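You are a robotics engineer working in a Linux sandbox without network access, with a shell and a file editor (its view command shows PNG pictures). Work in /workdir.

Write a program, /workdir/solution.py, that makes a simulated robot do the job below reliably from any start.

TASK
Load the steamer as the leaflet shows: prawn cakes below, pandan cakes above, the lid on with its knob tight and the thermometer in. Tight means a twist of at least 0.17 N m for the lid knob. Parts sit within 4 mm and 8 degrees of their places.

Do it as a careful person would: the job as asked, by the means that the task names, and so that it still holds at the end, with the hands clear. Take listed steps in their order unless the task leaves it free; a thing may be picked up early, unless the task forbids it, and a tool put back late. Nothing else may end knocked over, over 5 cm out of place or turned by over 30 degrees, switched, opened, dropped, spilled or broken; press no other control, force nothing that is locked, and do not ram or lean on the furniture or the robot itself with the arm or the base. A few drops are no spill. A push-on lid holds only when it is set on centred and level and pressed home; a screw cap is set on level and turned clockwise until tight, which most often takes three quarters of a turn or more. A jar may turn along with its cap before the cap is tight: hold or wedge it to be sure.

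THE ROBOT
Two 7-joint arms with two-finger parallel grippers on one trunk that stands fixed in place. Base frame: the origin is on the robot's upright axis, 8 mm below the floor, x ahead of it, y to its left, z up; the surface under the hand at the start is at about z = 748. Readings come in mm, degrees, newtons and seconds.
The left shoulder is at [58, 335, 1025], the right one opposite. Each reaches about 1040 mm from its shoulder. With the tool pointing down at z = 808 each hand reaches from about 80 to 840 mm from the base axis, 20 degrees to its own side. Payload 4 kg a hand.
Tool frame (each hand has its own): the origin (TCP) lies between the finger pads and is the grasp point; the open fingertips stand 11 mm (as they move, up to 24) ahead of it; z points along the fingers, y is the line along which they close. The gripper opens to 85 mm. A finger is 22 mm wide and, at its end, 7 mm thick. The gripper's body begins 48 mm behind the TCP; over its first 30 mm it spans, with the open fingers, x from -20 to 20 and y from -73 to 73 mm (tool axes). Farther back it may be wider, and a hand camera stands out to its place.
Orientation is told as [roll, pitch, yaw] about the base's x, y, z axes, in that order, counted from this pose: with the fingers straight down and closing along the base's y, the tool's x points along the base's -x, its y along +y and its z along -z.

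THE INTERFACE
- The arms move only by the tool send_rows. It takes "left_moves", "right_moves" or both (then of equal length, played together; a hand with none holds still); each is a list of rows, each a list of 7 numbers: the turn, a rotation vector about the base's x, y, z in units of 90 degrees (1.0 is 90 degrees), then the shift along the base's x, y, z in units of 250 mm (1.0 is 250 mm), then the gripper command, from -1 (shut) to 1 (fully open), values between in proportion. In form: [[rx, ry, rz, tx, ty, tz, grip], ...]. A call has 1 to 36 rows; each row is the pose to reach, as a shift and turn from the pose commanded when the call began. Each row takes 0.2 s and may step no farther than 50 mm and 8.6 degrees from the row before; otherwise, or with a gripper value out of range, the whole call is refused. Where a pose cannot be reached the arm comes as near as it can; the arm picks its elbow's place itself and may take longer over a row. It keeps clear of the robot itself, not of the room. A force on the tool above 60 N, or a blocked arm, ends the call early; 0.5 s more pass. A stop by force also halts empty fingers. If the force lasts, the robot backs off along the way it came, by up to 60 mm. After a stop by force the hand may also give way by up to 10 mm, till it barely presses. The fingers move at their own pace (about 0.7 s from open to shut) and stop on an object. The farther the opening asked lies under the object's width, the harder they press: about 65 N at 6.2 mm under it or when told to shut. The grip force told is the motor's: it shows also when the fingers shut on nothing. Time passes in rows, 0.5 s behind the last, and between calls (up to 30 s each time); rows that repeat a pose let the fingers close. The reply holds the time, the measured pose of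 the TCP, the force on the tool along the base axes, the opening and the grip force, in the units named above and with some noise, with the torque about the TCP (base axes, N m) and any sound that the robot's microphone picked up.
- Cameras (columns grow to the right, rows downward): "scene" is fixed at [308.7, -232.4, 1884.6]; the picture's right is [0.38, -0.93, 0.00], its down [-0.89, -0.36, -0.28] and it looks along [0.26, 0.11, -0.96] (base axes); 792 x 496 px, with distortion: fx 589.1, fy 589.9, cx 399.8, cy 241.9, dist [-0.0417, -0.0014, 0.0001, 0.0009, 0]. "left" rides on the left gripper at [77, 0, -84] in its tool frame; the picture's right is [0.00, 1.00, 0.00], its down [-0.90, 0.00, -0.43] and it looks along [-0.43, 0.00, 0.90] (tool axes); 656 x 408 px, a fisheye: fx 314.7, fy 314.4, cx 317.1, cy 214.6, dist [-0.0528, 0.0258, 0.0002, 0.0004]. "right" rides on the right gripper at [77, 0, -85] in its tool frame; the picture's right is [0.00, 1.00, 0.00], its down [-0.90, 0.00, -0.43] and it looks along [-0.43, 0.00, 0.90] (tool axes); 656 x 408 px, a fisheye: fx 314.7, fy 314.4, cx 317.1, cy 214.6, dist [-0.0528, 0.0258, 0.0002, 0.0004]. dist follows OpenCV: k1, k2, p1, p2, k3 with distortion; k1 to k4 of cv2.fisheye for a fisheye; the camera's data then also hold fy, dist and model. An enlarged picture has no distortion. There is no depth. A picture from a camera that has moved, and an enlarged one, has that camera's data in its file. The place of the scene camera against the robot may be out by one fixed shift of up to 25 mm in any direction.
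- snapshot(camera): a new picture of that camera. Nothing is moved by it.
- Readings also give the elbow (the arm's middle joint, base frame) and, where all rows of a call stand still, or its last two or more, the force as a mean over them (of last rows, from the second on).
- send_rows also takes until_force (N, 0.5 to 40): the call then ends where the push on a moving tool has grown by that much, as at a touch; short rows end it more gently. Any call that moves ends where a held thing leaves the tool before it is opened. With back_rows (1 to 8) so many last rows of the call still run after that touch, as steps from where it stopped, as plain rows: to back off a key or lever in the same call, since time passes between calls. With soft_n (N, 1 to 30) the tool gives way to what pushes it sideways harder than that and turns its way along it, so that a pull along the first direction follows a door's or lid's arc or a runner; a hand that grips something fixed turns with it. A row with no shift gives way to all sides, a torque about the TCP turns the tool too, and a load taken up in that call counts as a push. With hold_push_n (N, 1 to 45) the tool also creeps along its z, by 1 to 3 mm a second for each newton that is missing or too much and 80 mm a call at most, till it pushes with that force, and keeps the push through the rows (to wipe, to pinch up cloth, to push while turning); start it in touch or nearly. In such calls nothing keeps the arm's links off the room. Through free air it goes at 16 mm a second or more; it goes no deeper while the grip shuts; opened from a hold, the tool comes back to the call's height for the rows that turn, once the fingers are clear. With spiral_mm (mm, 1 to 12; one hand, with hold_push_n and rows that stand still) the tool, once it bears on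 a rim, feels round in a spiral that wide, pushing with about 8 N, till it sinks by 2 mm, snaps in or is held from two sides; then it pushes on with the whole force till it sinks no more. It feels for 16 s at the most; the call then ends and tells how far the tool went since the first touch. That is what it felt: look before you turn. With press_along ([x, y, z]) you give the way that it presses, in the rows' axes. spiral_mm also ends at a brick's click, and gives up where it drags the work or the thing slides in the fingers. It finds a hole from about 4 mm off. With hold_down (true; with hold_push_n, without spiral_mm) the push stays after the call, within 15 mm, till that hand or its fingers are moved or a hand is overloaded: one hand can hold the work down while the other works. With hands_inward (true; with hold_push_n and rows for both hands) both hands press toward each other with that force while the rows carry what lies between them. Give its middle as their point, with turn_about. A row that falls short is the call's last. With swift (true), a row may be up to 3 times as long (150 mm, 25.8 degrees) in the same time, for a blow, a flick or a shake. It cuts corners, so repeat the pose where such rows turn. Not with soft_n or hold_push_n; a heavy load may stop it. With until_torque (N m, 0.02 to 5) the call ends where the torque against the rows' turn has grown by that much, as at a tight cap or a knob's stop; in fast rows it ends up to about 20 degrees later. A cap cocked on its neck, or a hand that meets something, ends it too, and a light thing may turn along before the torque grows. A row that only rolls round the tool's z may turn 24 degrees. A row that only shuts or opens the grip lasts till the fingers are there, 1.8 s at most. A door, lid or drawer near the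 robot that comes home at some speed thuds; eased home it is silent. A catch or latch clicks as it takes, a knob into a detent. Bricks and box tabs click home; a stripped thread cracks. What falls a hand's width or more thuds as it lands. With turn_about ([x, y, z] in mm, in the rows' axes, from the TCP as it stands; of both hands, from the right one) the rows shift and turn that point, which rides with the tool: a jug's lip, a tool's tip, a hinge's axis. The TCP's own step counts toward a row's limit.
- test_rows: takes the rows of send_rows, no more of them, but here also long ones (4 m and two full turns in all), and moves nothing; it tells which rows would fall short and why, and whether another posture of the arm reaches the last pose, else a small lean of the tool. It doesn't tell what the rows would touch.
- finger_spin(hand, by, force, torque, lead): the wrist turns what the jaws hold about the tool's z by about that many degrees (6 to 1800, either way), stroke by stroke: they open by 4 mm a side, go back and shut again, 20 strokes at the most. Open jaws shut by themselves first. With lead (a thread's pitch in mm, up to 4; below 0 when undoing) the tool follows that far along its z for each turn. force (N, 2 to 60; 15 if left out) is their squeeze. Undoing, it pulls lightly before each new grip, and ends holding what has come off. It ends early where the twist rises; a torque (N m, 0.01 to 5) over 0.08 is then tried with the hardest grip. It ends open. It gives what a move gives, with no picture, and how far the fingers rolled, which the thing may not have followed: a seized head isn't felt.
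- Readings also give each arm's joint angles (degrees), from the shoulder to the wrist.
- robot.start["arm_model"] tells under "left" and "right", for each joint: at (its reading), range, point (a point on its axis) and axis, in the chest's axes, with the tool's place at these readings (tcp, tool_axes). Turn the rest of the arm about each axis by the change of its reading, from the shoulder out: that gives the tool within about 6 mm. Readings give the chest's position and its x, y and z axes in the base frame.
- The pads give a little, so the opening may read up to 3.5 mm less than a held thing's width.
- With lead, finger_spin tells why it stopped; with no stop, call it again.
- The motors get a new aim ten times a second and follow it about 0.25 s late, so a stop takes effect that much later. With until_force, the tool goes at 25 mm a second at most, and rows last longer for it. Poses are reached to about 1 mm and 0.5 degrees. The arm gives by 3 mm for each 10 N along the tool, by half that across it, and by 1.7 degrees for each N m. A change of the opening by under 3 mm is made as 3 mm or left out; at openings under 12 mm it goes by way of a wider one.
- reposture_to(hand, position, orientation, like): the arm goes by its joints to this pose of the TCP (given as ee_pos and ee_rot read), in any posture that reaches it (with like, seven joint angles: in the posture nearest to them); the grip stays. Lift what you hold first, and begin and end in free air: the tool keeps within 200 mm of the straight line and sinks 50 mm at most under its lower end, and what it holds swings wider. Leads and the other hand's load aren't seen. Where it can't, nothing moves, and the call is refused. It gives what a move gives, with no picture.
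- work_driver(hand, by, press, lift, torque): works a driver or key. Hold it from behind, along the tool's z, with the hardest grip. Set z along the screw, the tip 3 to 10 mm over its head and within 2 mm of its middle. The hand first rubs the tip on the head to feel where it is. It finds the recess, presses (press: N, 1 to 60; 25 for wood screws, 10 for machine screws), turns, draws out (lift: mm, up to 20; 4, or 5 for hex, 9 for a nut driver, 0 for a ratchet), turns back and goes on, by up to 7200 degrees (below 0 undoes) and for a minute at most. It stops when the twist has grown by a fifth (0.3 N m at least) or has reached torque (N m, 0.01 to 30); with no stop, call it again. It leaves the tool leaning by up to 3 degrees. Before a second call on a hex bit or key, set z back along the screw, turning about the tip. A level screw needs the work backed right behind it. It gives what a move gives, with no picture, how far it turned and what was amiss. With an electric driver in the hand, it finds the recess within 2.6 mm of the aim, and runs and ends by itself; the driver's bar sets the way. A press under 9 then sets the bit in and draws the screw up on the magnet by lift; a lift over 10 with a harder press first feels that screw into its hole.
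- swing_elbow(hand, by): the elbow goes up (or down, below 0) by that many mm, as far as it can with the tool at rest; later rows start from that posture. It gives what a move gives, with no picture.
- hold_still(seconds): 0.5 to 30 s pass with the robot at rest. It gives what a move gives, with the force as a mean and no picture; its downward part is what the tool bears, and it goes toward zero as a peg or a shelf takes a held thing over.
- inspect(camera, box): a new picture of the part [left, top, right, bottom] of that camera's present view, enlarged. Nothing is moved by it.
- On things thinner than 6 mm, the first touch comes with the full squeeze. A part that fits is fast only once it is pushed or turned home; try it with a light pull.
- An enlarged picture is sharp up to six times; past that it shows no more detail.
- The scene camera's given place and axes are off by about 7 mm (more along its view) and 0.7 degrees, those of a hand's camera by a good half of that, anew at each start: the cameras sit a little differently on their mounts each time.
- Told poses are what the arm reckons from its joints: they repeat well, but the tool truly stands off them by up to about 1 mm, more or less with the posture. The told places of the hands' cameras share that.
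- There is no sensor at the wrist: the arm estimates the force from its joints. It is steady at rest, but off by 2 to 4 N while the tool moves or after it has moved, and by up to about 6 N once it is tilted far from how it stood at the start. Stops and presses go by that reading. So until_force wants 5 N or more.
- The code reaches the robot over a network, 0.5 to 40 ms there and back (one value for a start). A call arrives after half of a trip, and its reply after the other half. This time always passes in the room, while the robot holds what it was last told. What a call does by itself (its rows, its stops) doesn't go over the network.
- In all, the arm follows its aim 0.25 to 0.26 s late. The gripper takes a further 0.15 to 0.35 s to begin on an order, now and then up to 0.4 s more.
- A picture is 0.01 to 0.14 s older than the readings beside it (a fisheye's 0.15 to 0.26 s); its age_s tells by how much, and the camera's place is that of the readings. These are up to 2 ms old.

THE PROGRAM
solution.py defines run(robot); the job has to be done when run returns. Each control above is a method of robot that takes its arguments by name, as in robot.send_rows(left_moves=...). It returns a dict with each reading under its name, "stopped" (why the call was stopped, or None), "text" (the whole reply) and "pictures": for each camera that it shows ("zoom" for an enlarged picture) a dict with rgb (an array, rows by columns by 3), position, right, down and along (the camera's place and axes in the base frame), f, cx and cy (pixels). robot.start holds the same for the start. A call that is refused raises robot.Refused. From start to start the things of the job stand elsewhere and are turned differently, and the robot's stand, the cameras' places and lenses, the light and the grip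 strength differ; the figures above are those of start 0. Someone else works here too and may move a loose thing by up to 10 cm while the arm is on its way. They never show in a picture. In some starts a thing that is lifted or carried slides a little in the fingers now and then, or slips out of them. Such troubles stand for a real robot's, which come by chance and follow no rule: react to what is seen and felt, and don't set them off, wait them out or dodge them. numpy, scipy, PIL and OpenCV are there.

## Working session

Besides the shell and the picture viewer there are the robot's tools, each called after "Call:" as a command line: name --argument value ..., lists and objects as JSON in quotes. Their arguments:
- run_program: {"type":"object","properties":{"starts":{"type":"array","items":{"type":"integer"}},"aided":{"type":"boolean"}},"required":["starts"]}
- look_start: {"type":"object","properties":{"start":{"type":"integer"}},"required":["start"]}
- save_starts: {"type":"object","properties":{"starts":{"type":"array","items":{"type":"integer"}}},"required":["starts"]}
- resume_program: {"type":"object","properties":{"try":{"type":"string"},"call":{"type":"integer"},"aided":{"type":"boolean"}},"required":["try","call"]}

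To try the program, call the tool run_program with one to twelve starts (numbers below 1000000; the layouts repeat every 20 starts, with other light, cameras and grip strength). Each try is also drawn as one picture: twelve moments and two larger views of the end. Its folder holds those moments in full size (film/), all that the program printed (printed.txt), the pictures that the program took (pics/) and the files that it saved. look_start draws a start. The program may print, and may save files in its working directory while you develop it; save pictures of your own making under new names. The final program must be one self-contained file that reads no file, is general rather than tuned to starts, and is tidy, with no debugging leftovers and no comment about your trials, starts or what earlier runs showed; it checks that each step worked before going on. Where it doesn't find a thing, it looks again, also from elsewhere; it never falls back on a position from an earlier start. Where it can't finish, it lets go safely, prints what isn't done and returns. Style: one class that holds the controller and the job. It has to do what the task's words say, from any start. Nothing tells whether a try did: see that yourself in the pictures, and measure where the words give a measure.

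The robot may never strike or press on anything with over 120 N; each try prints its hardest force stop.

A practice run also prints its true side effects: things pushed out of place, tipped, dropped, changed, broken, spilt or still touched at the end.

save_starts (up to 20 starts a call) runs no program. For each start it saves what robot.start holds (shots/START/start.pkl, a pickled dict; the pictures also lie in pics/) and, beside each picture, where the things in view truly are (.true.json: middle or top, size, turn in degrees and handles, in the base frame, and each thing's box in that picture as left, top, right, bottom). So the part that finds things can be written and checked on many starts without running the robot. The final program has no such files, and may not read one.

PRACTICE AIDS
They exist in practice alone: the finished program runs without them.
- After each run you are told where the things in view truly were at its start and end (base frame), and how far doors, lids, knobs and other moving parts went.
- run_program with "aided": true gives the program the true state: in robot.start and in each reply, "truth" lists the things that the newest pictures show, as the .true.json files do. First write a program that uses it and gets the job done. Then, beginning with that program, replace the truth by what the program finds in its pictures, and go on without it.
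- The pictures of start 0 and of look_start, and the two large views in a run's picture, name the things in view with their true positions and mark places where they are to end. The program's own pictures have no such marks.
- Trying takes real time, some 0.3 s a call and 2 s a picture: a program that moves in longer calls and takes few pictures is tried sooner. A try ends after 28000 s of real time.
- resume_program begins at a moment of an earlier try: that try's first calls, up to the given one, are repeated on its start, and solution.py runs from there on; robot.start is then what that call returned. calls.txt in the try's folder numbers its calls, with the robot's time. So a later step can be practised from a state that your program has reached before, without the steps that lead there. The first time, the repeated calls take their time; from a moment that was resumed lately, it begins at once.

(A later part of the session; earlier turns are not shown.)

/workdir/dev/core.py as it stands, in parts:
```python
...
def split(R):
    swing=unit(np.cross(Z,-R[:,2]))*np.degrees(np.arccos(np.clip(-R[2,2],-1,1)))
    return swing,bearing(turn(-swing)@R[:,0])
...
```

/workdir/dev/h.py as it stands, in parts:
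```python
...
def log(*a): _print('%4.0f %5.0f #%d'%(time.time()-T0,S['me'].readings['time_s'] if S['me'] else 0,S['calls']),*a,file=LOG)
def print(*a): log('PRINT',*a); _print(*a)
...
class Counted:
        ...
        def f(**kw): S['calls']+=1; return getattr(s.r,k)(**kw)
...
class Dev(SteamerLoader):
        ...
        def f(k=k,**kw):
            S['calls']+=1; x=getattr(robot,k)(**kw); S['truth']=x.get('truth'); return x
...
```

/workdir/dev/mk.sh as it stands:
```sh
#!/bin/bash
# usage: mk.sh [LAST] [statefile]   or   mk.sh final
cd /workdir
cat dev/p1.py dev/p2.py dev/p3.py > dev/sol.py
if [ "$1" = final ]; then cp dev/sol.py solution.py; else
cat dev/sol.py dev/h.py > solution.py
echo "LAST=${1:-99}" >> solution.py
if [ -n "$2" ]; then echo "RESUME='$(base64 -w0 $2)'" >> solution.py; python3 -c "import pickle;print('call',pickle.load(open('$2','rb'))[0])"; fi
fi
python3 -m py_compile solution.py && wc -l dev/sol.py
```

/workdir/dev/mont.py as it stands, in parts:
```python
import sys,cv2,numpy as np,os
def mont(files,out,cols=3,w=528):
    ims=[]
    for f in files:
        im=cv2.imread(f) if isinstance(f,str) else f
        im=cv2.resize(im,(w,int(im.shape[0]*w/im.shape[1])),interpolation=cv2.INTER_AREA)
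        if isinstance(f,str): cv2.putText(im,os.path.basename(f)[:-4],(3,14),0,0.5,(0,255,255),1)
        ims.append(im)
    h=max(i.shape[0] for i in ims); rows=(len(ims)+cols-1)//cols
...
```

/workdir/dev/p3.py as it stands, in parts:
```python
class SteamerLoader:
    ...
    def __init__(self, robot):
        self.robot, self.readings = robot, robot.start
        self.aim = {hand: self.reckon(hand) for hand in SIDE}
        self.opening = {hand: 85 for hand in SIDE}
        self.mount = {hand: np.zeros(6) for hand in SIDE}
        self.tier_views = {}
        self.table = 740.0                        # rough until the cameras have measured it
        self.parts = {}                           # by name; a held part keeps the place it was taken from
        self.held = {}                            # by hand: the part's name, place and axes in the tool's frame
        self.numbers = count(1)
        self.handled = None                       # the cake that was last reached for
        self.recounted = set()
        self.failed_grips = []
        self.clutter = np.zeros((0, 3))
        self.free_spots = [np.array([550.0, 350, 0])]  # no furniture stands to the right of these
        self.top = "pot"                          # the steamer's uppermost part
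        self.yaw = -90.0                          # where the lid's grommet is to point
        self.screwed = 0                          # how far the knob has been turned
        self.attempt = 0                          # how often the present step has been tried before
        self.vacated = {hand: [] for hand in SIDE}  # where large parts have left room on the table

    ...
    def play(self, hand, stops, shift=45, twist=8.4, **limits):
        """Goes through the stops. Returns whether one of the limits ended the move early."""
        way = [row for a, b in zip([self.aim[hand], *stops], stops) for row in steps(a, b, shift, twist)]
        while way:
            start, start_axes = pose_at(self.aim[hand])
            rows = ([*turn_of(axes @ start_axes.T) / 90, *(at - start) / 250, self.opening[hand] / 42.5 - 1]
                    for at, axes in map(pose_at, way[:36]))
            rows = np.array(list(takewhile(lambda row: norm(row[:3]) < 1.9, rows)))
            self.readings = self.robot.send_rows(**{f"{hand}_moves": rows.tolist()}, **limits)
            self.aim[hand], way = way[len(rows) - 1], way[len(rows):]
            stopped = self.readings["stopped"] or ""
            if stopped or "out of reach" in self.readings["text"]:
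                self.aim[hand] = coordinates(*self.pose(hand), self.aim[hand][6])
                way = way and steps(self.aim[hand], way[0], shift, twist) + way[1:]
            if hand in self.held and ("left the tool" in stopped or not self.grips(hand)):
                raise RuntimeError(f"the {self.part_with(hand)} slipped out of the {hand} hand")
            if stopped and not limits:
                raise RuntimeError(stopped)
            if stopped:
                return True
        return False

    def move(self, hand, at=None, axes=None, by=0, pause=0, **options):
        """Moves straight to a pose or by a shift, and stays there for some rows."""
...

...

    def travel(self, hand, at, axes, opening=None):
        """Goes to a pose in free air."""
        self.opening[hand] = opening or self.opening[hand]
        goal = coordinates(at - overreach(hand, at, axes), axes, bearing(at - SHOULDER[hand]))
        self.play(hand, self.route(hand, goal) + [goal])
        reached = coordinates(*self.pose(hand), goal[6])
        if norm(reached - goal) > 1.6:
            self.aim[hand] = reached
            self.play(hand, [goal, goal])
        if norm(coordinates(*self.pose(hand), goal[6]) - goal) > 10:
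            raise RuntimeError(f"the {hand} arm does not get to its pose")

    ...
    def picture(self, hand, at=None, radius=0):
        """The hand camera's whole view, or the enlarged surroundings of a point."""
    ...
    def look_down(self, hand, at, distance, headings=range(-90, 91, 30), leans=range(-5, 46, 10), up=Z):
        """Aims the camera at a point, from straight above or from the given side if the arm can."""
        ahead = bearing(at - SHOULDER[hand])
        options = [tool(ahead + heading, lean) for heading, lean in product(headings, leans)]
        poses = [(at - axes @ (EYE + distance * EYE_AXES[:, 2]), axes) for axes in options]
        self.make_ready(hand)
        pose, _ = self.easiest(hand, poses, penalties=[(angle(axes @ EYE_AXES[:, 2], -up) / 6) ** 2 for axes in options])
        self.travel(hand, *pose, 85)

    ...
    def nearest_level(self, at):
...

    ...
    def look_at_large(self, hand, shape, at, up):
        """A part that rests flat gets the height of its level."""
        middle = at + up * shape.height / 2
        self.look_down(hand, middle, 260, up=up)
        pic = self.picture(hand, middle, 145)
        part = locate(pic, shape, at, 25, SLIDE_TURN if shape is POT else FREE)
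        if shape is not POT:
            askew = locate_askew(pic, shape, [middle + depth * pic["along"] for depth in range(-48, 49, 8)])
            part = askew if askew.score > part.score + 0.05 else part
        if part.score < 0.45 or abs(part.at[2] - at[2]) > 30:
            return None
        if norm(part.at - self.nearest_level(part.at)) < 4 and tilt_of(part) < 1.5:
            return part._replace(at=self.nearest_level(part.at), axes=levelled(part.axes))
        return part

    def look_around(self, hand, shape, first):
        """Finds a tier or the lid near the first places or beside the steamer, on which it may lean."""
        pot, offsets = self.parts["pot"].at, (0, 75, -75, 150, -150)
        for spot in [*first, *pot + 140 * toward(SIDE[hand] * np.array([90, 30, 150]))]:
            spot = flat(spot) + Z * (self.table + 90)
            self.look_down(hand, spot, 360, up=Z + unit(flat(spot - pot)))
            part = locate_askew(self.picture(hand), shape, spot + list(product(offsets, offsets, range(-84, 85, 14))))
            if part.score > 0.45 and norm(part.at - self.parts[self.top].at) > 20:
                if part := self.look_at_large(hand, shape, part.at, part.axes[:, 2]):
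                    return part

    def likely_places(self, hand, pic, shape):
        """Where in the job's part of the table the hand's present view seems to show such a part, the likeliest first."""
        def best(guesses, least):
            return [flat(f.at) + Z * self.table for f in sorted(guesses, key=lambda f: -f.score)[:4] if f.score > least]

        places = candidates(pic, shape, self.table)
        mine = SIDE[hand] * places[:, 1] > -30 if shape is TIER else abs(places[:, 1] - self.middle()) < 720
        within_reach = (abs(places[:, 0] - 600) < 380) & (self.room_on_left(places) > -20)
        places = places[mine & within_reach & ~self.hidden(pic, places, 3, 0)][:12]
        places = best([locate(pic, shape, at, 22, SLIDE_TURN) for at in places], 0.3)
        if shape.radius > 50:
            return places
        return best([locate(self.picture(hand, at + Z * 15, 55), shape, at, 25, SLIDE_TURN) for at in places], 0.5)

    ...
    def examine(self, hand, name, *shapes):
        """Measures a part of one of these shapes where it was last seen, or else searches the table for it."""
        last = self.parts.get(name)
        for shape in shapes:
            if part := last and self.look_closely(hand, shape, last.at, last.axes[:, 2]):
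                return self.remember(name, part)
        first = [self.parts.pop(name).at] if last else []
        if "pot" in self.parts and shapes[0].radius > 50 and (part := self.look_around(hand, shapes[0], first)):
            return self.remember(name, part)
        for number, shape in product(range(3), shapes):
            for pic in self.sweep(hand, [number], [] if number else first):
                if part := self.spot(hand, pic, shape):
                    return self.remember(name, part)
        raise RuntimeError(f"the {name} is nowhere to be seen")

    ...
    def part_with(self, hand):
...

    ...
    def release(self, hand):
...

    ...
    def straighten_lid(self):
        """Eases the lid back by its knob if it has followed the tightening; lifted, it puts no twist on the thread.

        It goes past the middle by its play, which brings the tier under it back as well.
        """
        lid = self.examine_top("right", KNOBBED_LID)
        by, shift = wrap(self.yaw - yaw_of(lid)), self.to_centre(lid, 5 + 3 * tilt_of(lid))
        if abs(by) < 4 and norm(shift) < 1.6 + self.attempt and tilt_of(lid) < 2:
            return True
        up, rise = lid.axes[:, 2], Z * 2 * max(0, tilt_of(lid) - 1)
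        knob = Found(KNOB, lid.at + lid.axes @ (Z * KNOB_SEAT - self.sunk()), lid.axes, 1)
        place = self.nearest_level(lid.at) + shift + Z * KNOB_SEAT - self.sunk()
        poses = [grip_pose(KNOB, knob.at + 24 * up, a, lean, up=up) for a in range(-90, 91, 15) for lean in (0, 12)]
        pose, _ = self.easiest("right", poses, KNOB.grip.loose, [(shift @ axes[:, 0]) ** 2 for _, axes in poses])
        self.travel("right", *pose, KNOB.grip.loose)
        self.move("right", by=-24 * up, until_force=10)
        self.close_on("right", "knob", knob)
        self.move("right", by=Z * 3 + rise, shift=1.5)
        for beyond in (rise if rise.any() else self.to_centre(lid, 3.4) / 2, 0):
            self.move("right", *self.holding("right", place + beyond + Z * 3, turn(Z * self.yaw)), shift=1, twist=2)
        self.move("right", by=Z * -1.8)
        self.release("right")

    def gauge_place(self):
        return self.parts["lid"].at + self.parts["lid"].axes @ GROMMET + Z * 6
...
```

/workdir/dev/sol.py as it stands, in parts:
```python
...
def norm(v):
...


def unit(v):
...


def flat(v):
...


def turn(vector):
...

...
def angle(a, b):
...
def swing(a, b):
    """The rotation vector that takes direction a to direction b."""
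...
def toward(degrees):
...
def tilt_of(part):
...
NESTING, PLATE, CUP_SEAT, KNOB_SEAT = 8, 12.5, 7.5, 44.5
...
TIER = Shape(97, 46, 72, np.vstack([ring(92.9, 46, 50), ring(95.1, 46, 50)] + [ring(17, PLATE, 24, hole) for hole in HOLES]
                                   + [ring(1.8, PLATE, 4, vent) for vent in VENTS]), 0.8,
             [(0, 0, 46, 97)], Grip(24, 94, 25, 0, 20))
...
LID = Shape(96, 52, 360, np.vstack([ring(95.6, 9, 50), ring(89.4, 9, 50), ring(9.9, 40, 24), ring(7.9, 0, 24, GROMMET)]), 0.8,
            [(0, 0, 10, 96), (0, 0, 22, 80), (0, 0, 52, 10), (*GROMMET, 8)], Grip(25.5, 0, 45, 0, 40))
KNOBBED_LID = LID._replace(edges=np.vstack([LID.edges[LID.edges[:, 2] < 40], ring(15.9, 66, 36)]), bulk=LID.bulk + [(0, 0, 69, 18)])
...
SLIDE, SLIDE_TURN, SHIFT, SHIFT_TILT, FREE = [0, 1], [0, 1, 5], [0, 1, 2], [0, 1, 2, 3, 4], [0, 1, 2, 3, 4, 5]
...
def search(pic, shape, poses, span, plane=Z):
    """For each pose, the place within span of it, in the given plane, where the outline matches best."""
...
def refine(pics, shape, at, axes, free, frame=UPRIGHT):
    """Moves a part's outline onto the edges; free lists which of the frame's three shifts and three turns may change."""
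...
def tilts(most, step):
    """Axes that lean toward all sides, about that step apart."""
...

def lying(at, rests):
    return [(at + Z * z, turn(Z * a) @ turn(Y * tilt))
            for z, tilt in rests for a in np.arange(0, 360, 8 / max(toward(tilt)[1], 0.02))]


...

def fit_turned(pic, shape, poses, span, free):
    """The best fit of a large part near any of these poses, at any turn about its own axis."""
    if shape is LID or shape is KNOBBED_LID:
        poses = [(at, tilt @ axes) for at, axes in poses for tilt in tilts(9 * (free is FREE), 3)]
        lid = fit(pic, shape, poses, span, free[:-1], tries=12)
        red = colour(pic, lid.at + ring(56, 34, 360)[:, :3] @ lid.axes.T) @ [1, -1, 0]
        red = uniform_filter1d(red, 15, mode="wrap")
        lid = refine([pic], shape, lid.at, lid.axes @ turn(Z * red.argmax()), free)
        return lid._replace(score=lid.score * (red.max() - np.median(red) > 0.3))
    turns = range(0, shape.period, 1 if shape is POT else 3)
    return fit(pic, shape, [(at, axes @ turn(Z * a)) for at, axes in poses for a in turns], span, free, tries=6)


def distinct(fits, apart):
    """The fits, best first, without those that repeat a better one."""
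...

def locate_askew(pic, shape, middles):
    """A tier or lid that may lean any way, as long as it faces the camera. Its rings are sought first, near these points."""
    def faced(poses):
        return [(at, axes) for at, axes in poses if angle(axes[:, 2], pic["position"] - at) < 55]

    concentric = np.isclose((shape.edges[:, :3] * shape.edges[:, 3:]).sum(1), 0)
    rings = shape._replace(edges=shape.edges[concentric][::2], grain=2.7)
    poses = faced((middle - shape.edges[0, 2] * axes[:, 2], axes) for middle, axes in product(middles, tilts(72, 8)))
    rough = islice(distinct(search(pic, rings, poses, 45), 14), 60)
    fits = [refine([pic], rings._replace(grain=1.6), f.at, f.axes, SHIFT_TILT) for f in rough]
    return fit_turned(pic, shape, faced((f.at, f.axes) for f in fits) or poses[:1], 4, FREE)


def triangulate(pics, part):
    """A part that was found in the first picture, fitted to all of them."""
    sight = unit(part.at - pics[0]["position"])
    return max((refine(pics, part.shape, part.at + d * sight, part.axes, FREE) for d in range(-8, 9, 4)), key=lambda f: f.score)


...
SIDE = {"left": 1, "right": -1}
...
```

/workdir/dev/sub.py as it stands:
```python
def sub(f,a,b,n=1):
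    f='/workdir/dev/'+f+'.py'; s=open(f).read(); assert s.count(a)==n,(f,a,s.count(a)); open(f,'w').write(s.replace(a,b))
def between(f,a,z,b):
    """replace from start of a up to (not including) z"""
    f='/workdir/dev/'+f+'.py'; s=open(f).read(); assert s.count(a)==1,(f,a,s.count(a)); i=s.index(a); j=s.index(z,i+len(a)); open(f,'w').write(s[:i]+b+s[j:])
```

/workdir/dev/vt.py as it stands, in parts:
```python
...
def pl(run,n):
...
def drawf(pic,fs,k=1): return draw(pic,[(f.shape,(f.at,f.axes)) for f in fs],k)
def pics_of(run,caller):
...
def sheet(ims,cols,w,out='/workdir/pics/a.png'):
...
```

```bash
cd /workdir/dev; export OMP_NUM_THREADS=1 OPENBLAS_NUM_THREADS=1; cat > ed.py <<'E'
from sub import *
sub('p2','def locate_askew(pic, shape, middles):','def locate_askew(pic, shape, middles, avoid=0 * Z):')
sub('p2','''    rough = islice(distinct(search(pic, rings, poses, 45), 14), 60)
    fits = [refine([pic], rings._replace(grain=1.6), f.at, f.axes, SHIFT_TILT) for f in rough]
''','''    rough = [f for f in search(pic, rings, poses, 45) if norm(flat(f.at - avoid)) > 40]
    fits = [refine([pic], rings._replace(grain=1.6), f.at, f.axes, SHIFT_TILT) for f in islice(distinct(rough, 14), 60)]
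''')
between('p3','    def look_around','    def likely_places','''    def look_around(self, hand, shape, first):
        """Finds a dropped tier or lid: on the steamer, near the first places, or leaning on the steamer's side."""
        top, offsets = self.parts[self.top], (0, 75, -75, 150, -150)
        if part := self.look_at_large(hand, shape, top.at + Z * top.shape.height, Z):
            return part
        for spot in [*first, *top.at + 140 * toward(SIDE[hand] * np.array([90, 30, 150]))]:
            spot = flat(spot) + Z * (self.table + 90)
            self.look_down(hand, spot, 360, up=Z + unit(flat(spot - top.at)))
            middles = spot + list(product(offsets, offsets, range(-84, 85, 14)))
            rough = locate_askew(self.picture(hand), shape, middles, avoid=top.at)
            if rough.score > 0.45 and (part := self.look_at_large(hand, shape, rough.at, rough.axes[:, 2])):
                return part

''')
sub('p3','if "pot" in self.parts and shapes[0].radius > 50 and','if name in self.dropped and shapes[0].radius > 50 and')
sub('p3','''                raise RuntimeError(f"the {self.part_with(hand)} slipped out''','''                self.dropped.add(self.held[hand][0])
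                raise RuntimeError(f"the {self.part_with(hand)} slipped out''')
sub('p3','''        self.recounted = set()
''','''        self.recounted, self.dropped = set(), set()
''')
sub('p3','def travel(self, hand, at, axes, opening=None):','def travel(self, hand, at, axes, opening=None, within=10):')
sub('p3','goal[6]) - goal) > 10:','goal[6]) - goal) > within:')
sub('p3','self.travel(hand, *pose, 85)','self.travel(hand, *pose, 85, within=80)')
sub('p3','''        self.move("right", by=Z * -1.8)
        self.release("right")
''','''        self.move("right", by=Z * -1.8)
        self.release("right")
        self.parts["lid"] = lid._replace(at=self.nearest_level(lid.at) + shift, axes=turn(Z * self.yaw))
''')
E
python3 ed.py; ./mk.sh; cat > v8.py <<'E'
from vt import *
import re
ims=[]; G=[];B=[]
for d in sorted(glob.glob('/workdir/runs/06[23]_*')):
    r=d.split('/')[-1]; L=open(d+'/log.txt').readlines()
    for i,l in enumerate(L):
        if ' PIC ' in l and l.split()[-1]=='look_at_large' and 'steamer lid' in L[i+1]:
            n=int(l.split('PIC')[1].split()[0]); F=[(float(x.split('score')[1].split()[0]),norm(np.array(re.search(r'ERR \[(.*?)\]',x)[1].split(),float)) if 'ERR' in x else 99) for x in L[i+2:i+4]]
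            (G if F[0][1]<4 else B).append(F[0][0])
print(np.sort(G)[:15],np.sort(B)[-15:])
for s in (412,417,418,419,415,414):
    r='063_start%d'%s; k=0
    for n in pics_of(r,'look_around'):
        p=pl(r,n); T=[t for t in p['truth'] if t['name']=='steamer lid' and t['tilt']>20]
        if T and k<2+(s==412):
            k+=1; o=(0,75,-75,150,-150); spot=p['position']+360*p['along']; f=locate_askew(p,LID,spot+list(product(o,o,range(-84,85,14))),p['top'][0])
            print(s,n,f.at+26*f.axes[:,2]-T[0]['centre'],'%.0f %.2f'%(tilt_of(f),f.score),T[0]['tilt']); ims.append(drawf(p,[f])[40:340,130:530])
sheet(ims[:12],4,380)
E
python3 v8.py
```

```text
1538 dev/sol.py
[0.79 0.8  0.82 0.82 0.82 0.82 0.83 0.83 0.83 0.83 0.83 0.84 0.84 0.84 0.84] [0.   0.   0.   0.   0.   0.   0.1  0.18 0.19 0.2  0.21 0.23 0.48 0.53 0.55]
412 106 [ 62.1  221.72 -17.68] 28 0.00 68
412 107 [ 40.95  94.26 107.95] 11 0.57 68
412 108 [ 37.41 155.82   0.57] 44 0.00 68
417 93 [ 1.69 -5.56  2.78] 68 0.00 69
417 94 [26.49 30.59 18.29] 29 0.00 69
418 94 [ 78.33 205.75 -13.44] 27 0.00 68
418 95 [ 6.28 -8.42 10.22] 65 0.45 68
419 179 [ 45.92 228.18 -33.81] 27 0.00 65
419 180 [ 1.43 -2.45  0.72] 63 0.60 65
415 92 [17.1  42.28 15.66] 35 0.00 67
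414 95 [ 6.55 45.96 15.7 ] 32 0.00 66
414 96 [-1.75 -0.1   0.91] 67 0.62 66
```

View /workdir/pics/a.png

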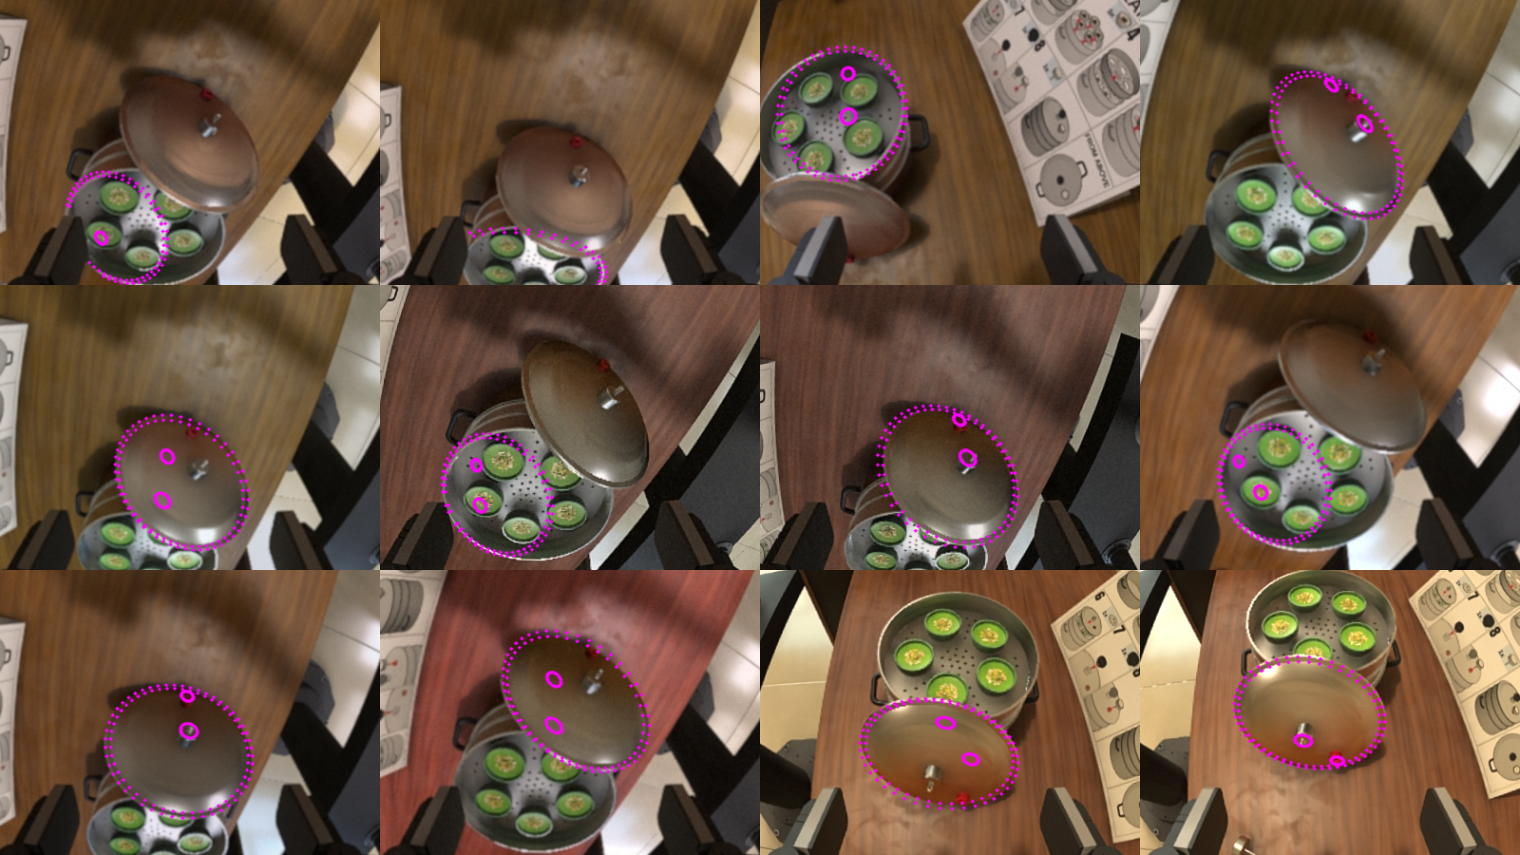

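```bash
cd /workdir/dev; export OMP_NUM_THREADS=1 OPENBLAS_NUM_THREADS=1; cat > ed.py <<'E'
from sub import *
between('p2','def locate_askew','def triangulate','''def locate_askew(pic, shape, poses):
    """A tier or lid that lies roughly at one of these poses and faces the camera. Its rings are sought first."""
    concentric = np.isclose((shape.edges[:, :3] * shape.edges[:, 3:]).sum(1), 0)
    rings = shape._replace(edges=shape.edges[concentric][::2], grain=2.7)
    rough = search(pic, rings, [(at, axes) for at, axes in poses if angle(axes[:, 2], pic["position"] - at) < 58], 45)
    fits = [refine([pic], rings._replace(grain=1.6), f.at, f.axes, SHIFT_TILT) for f in islice(distinct(rough, 8), 50)]
    return fit_turned(pic, shape, [(f.at, f.axes) for f in fits] or poses[:1], 4, FREE)


''')
between('p3','    def look_around','    def likely_places','''    def look_around(self, hand, shape, first):
        """Finds a dropped tier or lid: on the steamer, near the first places, or leaning on the steamer's side."""
        top = self.parts[self.top]
        spots = [*first, *top.at + 140 * toward(SIDE[hand] * np.array([90, 30, 150]))]
        floors = [flat(spot) + Z * self.table for spot in spots]
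        for floor, steepest in [(top.at + Z * (top.shape.height - NESTING), 12), *product(floors, [76])]:
            self.look_down(hand, floor + Z * (steepest + 14), 360, up=Z + unit(flat(floor - top.at)))
            rough = locate_askew(self.picture(hand), shape, leaning(floor, shape.radius, steepest))
            part = self.look_at_large(hand, shape, rough.at, rough.axes[:, 2])
            if part and norm(part.at - top.at) > 20:
                return part

''')
sub('p2','def lying(at, rests):','''def leaning(at, radius, steepest):
    """Poses around this point at which a disc has its lowest edge at the point's height."""
    offsets = (0, 75, -75, 150, -150)
    return [(at + [x, y, radius * norm(axes[:2, 2])], axes) for x, y, axes in product(offsets, offsets, tilts(steepest, 4))]


def lying(at, rests):''')
sub('p3','''            askew = locate_askew(pic, shape, [middle + depth * pic["along"] for depth in range(-48, 49, 8)])
''','''            poses = [(at + z * up, turn(swing(Z, up)) @ axes) for z in range(-32, 33, 8) for axes in tilts(30, 6)]
            askew = locate_askew(pic, shape, poses)
''')
sub('p3','if part.score < 0.45 or abs(part.at[2] - at[2]) > 30:','if part.score < (0.65 if is_lid(shape) else 0.5) or abs(part.at[2] - at[2]) > 30:')
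sub('p2','    if shape is LID or shape is KNOBBED_LID:','    if is_lid(shape):')
sub('p2','def fit_turned','''def is_lid(shape):
    return shape is LID or shape is KNOBBED_LID


def fit_turned''')
E
python3 ed.py; ./mk.sh; cat > v8.py <<'E'
from vt import *
import re
ims=[]
for d in sorted(glob.glob('/workdir/runs/063_*'))[int(sys.argv[1])::2]:
  r=d.split('/')[-1]
  for name,sh in(('steamer lid',LID),('steamer tier',TIER)):
    k=0
    for n in pics_of(r,'look_around'):
        p=pl(r,n); T=[t for t in p['truth'] if t['name']==name and t['tilt']>20]
        if T and k<1+(sh is LID):
            k+=1; spot=flat(p['position']+360*p['along'])+Z*p['table']; t=time.time(); f=locate_askew(p,sh,leaning(spot,sh.radius,76))
            print(r[-3:],n,name[8:],f.at+26*f.axes[:,2]-T[0]['centre'],'%.0f %.2f %.0fs'%(tilt_of(f),f.score,time.time()-t),T[0]['tilt'])
E
python3 v8.py 0 > /tmp/o0 & python3 v8.py 1; wait; cat /tmp/o0
```

```text
1544 dev/sol.py
406 94 lid [-1.74 -0.02 -0.91] 67 0.00 8s 69
406 95 lid [ 1.37 -2.06 -0.15] 68 0.52 8s 69
406 54 tier [ 1.55 -3.2   0.84] 62 0.74 7s 62
410 57 tier [ 2.51 -2.36  2.2 ] 46 0.85 7s 47
413 55 tier [ 2.2 -3.   1.3] 45 0.87 7s 45
415 92 lid [ 1.71 -3.75  0.25] 66 0.00 8s 67
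415 54 tier [ 2.1  -3.07  2.82] 43 0.83 7s 44
417 93 lid [-60.18 245.6  -58.73] 6 0.00 8s 69
417 94 lid [ 1.96 -7.71  4.92] 67 0.48 8s 69
419 179 lid [ 45.91 228.24 -33.9 ] 27 0.00 7s 65
419 180 lid [ 1.51 -3.63  2.28] 63 0.56 8s 65
408 94 lid [-0.27 -3.87  1.43] 66 0.00 8s 67
408 54 tier [ 0.7  -3.08  3.75] 43 0.88 7s 44
412 106 lid [ 62.14 221.85 -17.84] 28 0.00 8s 68
412 107 lid [ 1.46 -2.2   0.9 ] 69 0.56 8s 68
412 65 tier [-79.32 156.87  18.05] 46 0.43 7s 42
414 95 lid [-1.75 -0.32  0.22] 67 0.61 7s 66
414 96 lid [-1.76 -0.07  0.95] 67 0.61 7s 66
414 54 tier [-0.74 -2.55  1.71] 59 0.63 7s 59
416 94 lid [-0.6   0.8  -0.92] 58 0.57 8s 60
416 54 tier [-0.67 -0.8   3.03] 46 0.83 7s 45
418 94 lid [-0.47 -1.24 -2.65] 67 0.00 8s 68
418 95 lid [ 1.13 -5.68  4.  ] 66 0.52 8s 68
```

```bash
cd /workdir/dev; awk 'length>120{print FILENAME":"FNR": "$0}' p1.py p2.py p3.py; python3 -m pyflakes sol.py 2>&1 | head
```

```text
p1.py:119:     rows = unhidden(eye, [(17, -5), (17, 6), (2, 6), (2, 33)], np.vstack([ring(17, -5, 36), ring(17, 6, 36), *face, *flanks]))
p1.py:152:     return Shape(shape.radius, profile[0][1], 12, np.zeros((0, 6)), 0.65, [(0, 0, 0, shape.radius)], shape.grip, contour, rests)
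p1.py:166: POT = Shape(97, 76, 180, np.vstack([ring(92.9, 76, 50), ring(95.1, 76, 50), HANDLE, HANDLE * [1, -1, 1, 1, -1, 1]]), 0.8,
p1.py:168: TIER = Shape(97, 46, 72, np.vstack([ring(92.9, 46, 50), ring(95.1, 46, 50)] + [ring(17, PLATE, 24, hole) for hole in HOLES]
p1.py:173: LID = Shape(96, 52, 360, np.vstack([ring(95.6, 9, 50), ring(89.4, 9, 50), ring(9.9, 40, 24), ring(7.9, 0, 24, GROMMET)]), 0.8,
p1.py:175: KNOBBED_LID = LID._replace(edges=np.vstack([LID.edges[LID.edges[:, 2] < 40], ring(15.9, 66, 36)]), bulk=LID.bulk + [(0, 0, 69, 18)])
p1.py:251:         pic[shrink] = edge_field(cv2.resize(pic["rgb"], None, fx=1 / shrink, fy=1 / shrink, interpolation=cv2.INTER_AREA))
p1.py:328:     """Moves a part's outline onto the edges; free lists which of the frame's three shifts and three turns may change."""
p1.py:349:     fits = [refine([pic], shape, f.at, f.axes, free, frame) for f in search(pic, shape, poses, span, frame[:, 2])[:tries]]
p2.py:30:     return [(at + [x, y, radius * norm(axes[:2, 2])], axes) for x, y, axes in product(offsets, offsets, tilts(steepest, 4))]
p2.py:102:     return max((refine(pics, part.shape, part.at + d * sight, part.axes, FREE) for d in range(-8, 9, 4)), key=lambda f: f.score)
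p2.py:109:     twists, free = (range(-4, 5, 2), FREE) if part.shape is TIER else ([0], SHIFT_TILT if part.shape is LID else SHIFT + [4])
p2.py:112:         poses = [(pads + pivot @ (part.at - pads) + slide * axes[:, 2], pivot @ part.axes) for pivot, slide in product(pivots, slides)]
p3.py:172:             cramp = sum(excess(10, gaps[group].min(), 1) + excess(10, unknown[group].min(), 1.4) for group in (finger, ~finger))
p3.py:186:             view = remounted(camera_at(self.robot.start["pictures"][hand], tcp + axes @ EYE, axes @ EYE_AXES), self.mount[hand])
p3.py:199:         pose, _ = self.easiest(hand, poses, penalties=[(angle(axes @ EYE_AXES[:, 2], -up) / 6) ** 2 for axes in options])
p3.py:205:         views = [(change + view) * [1, SIDE[hand], SIDE[hand]] + Y * self.middle() for change in changes for view in VANTAGES[hand]]
p3.py:287:         """Where in the job's part of the table the hand's present view seems to show such a part, the likeliest first."""
p3.py:302:         return next(filter(None, (self.look_closely(hand, shape, at) for at in self.likely_places(hand, pic, shape))), None)
p3.py:320:         """Measures the steamer's uppermost part. Where that has moved by more than its play, the rest has gone along."""
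p3.py:329:             self.parts.update({name: part._replace(at=part.at + shift) for name, part in self.parts.items() if self.on_steamer(part.at)})
p3.py:488:         self.set_down(hand, flat(at + 14 * axes[:, 2]) + Z * (self.table + np.interp(angle(turned[:, 2], Z), tilts, heights)), turned)
p3.py:507:             views.append((pic, fit(pic, TIER, [(tier.at + Z * z, tier.axes) for z in range(-10, 11, 2)], 20, FREE, tries=3)))
p3.py:549:         holes = [hole for hole in (HOLES + Z * CUP_SEAT) @ tier.axes.T if all(norm(tier.at + hole - at) > 20 for at in loaded)]
p3.py:569:         picks = {(name, hand, lean): self.easiest(hand, [grip_pose(CUP, self.parts[name].at, a, lean) for a in range(0, 360, 12)],
p3.py:570:                                                   CUP.grip.wide, excess(SIDE[hand] * (middle - self.parts[name].at)[1], 100, 10))
p3.py:572:         puts = [{(hand, lean): self.easiest(hand, [grip_pose(CUP, middle + hole + Z * 54, bearing(hole) + a, lean) for a in (0, 180)],
p3.py:573:                                             CUP.grip.loose, (lean / 8) ** 2) for hand, lean in styles} for hole in holes]
p3.py:574:         costs = np.array([[[picks[(name, *style)][1] + put[style][1] for style in styles] for put in puts] for name in names])
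p3.py:620:         self.parts = {name: part for name, part in self.parts.items() if flavour not in name or not self.on_steamer(part.at)}
p3.py:771:         """The tool pose that holds the thermometer just over the grommet, with the hand away from the knob, and its cost."""
p3.py:777:         """How to stand the thermometer on its edge where another part has left room: the tool's axes, the dial's place, the cost."""
p3.py:782:             plans.append((put and put[1], gauge.at, cost + droop + (self.grip_across("right", gauge, -75)[1] if put else 0)))
p3.py:788:         seen = fit(self.picture("right", place, 40), GAUGE, [(place + Z * z, tool(0)) for z in range(0, 21, 2)], 3, SHIFT, tries=11)
p3.py:802:                 plans.append((cost + self.insertion(14 * Z, turn(Y * slant))[1] + ((slant + 75) / 8) ** 2, pick, slant, None))
python3.13: No module named pyflakes
```

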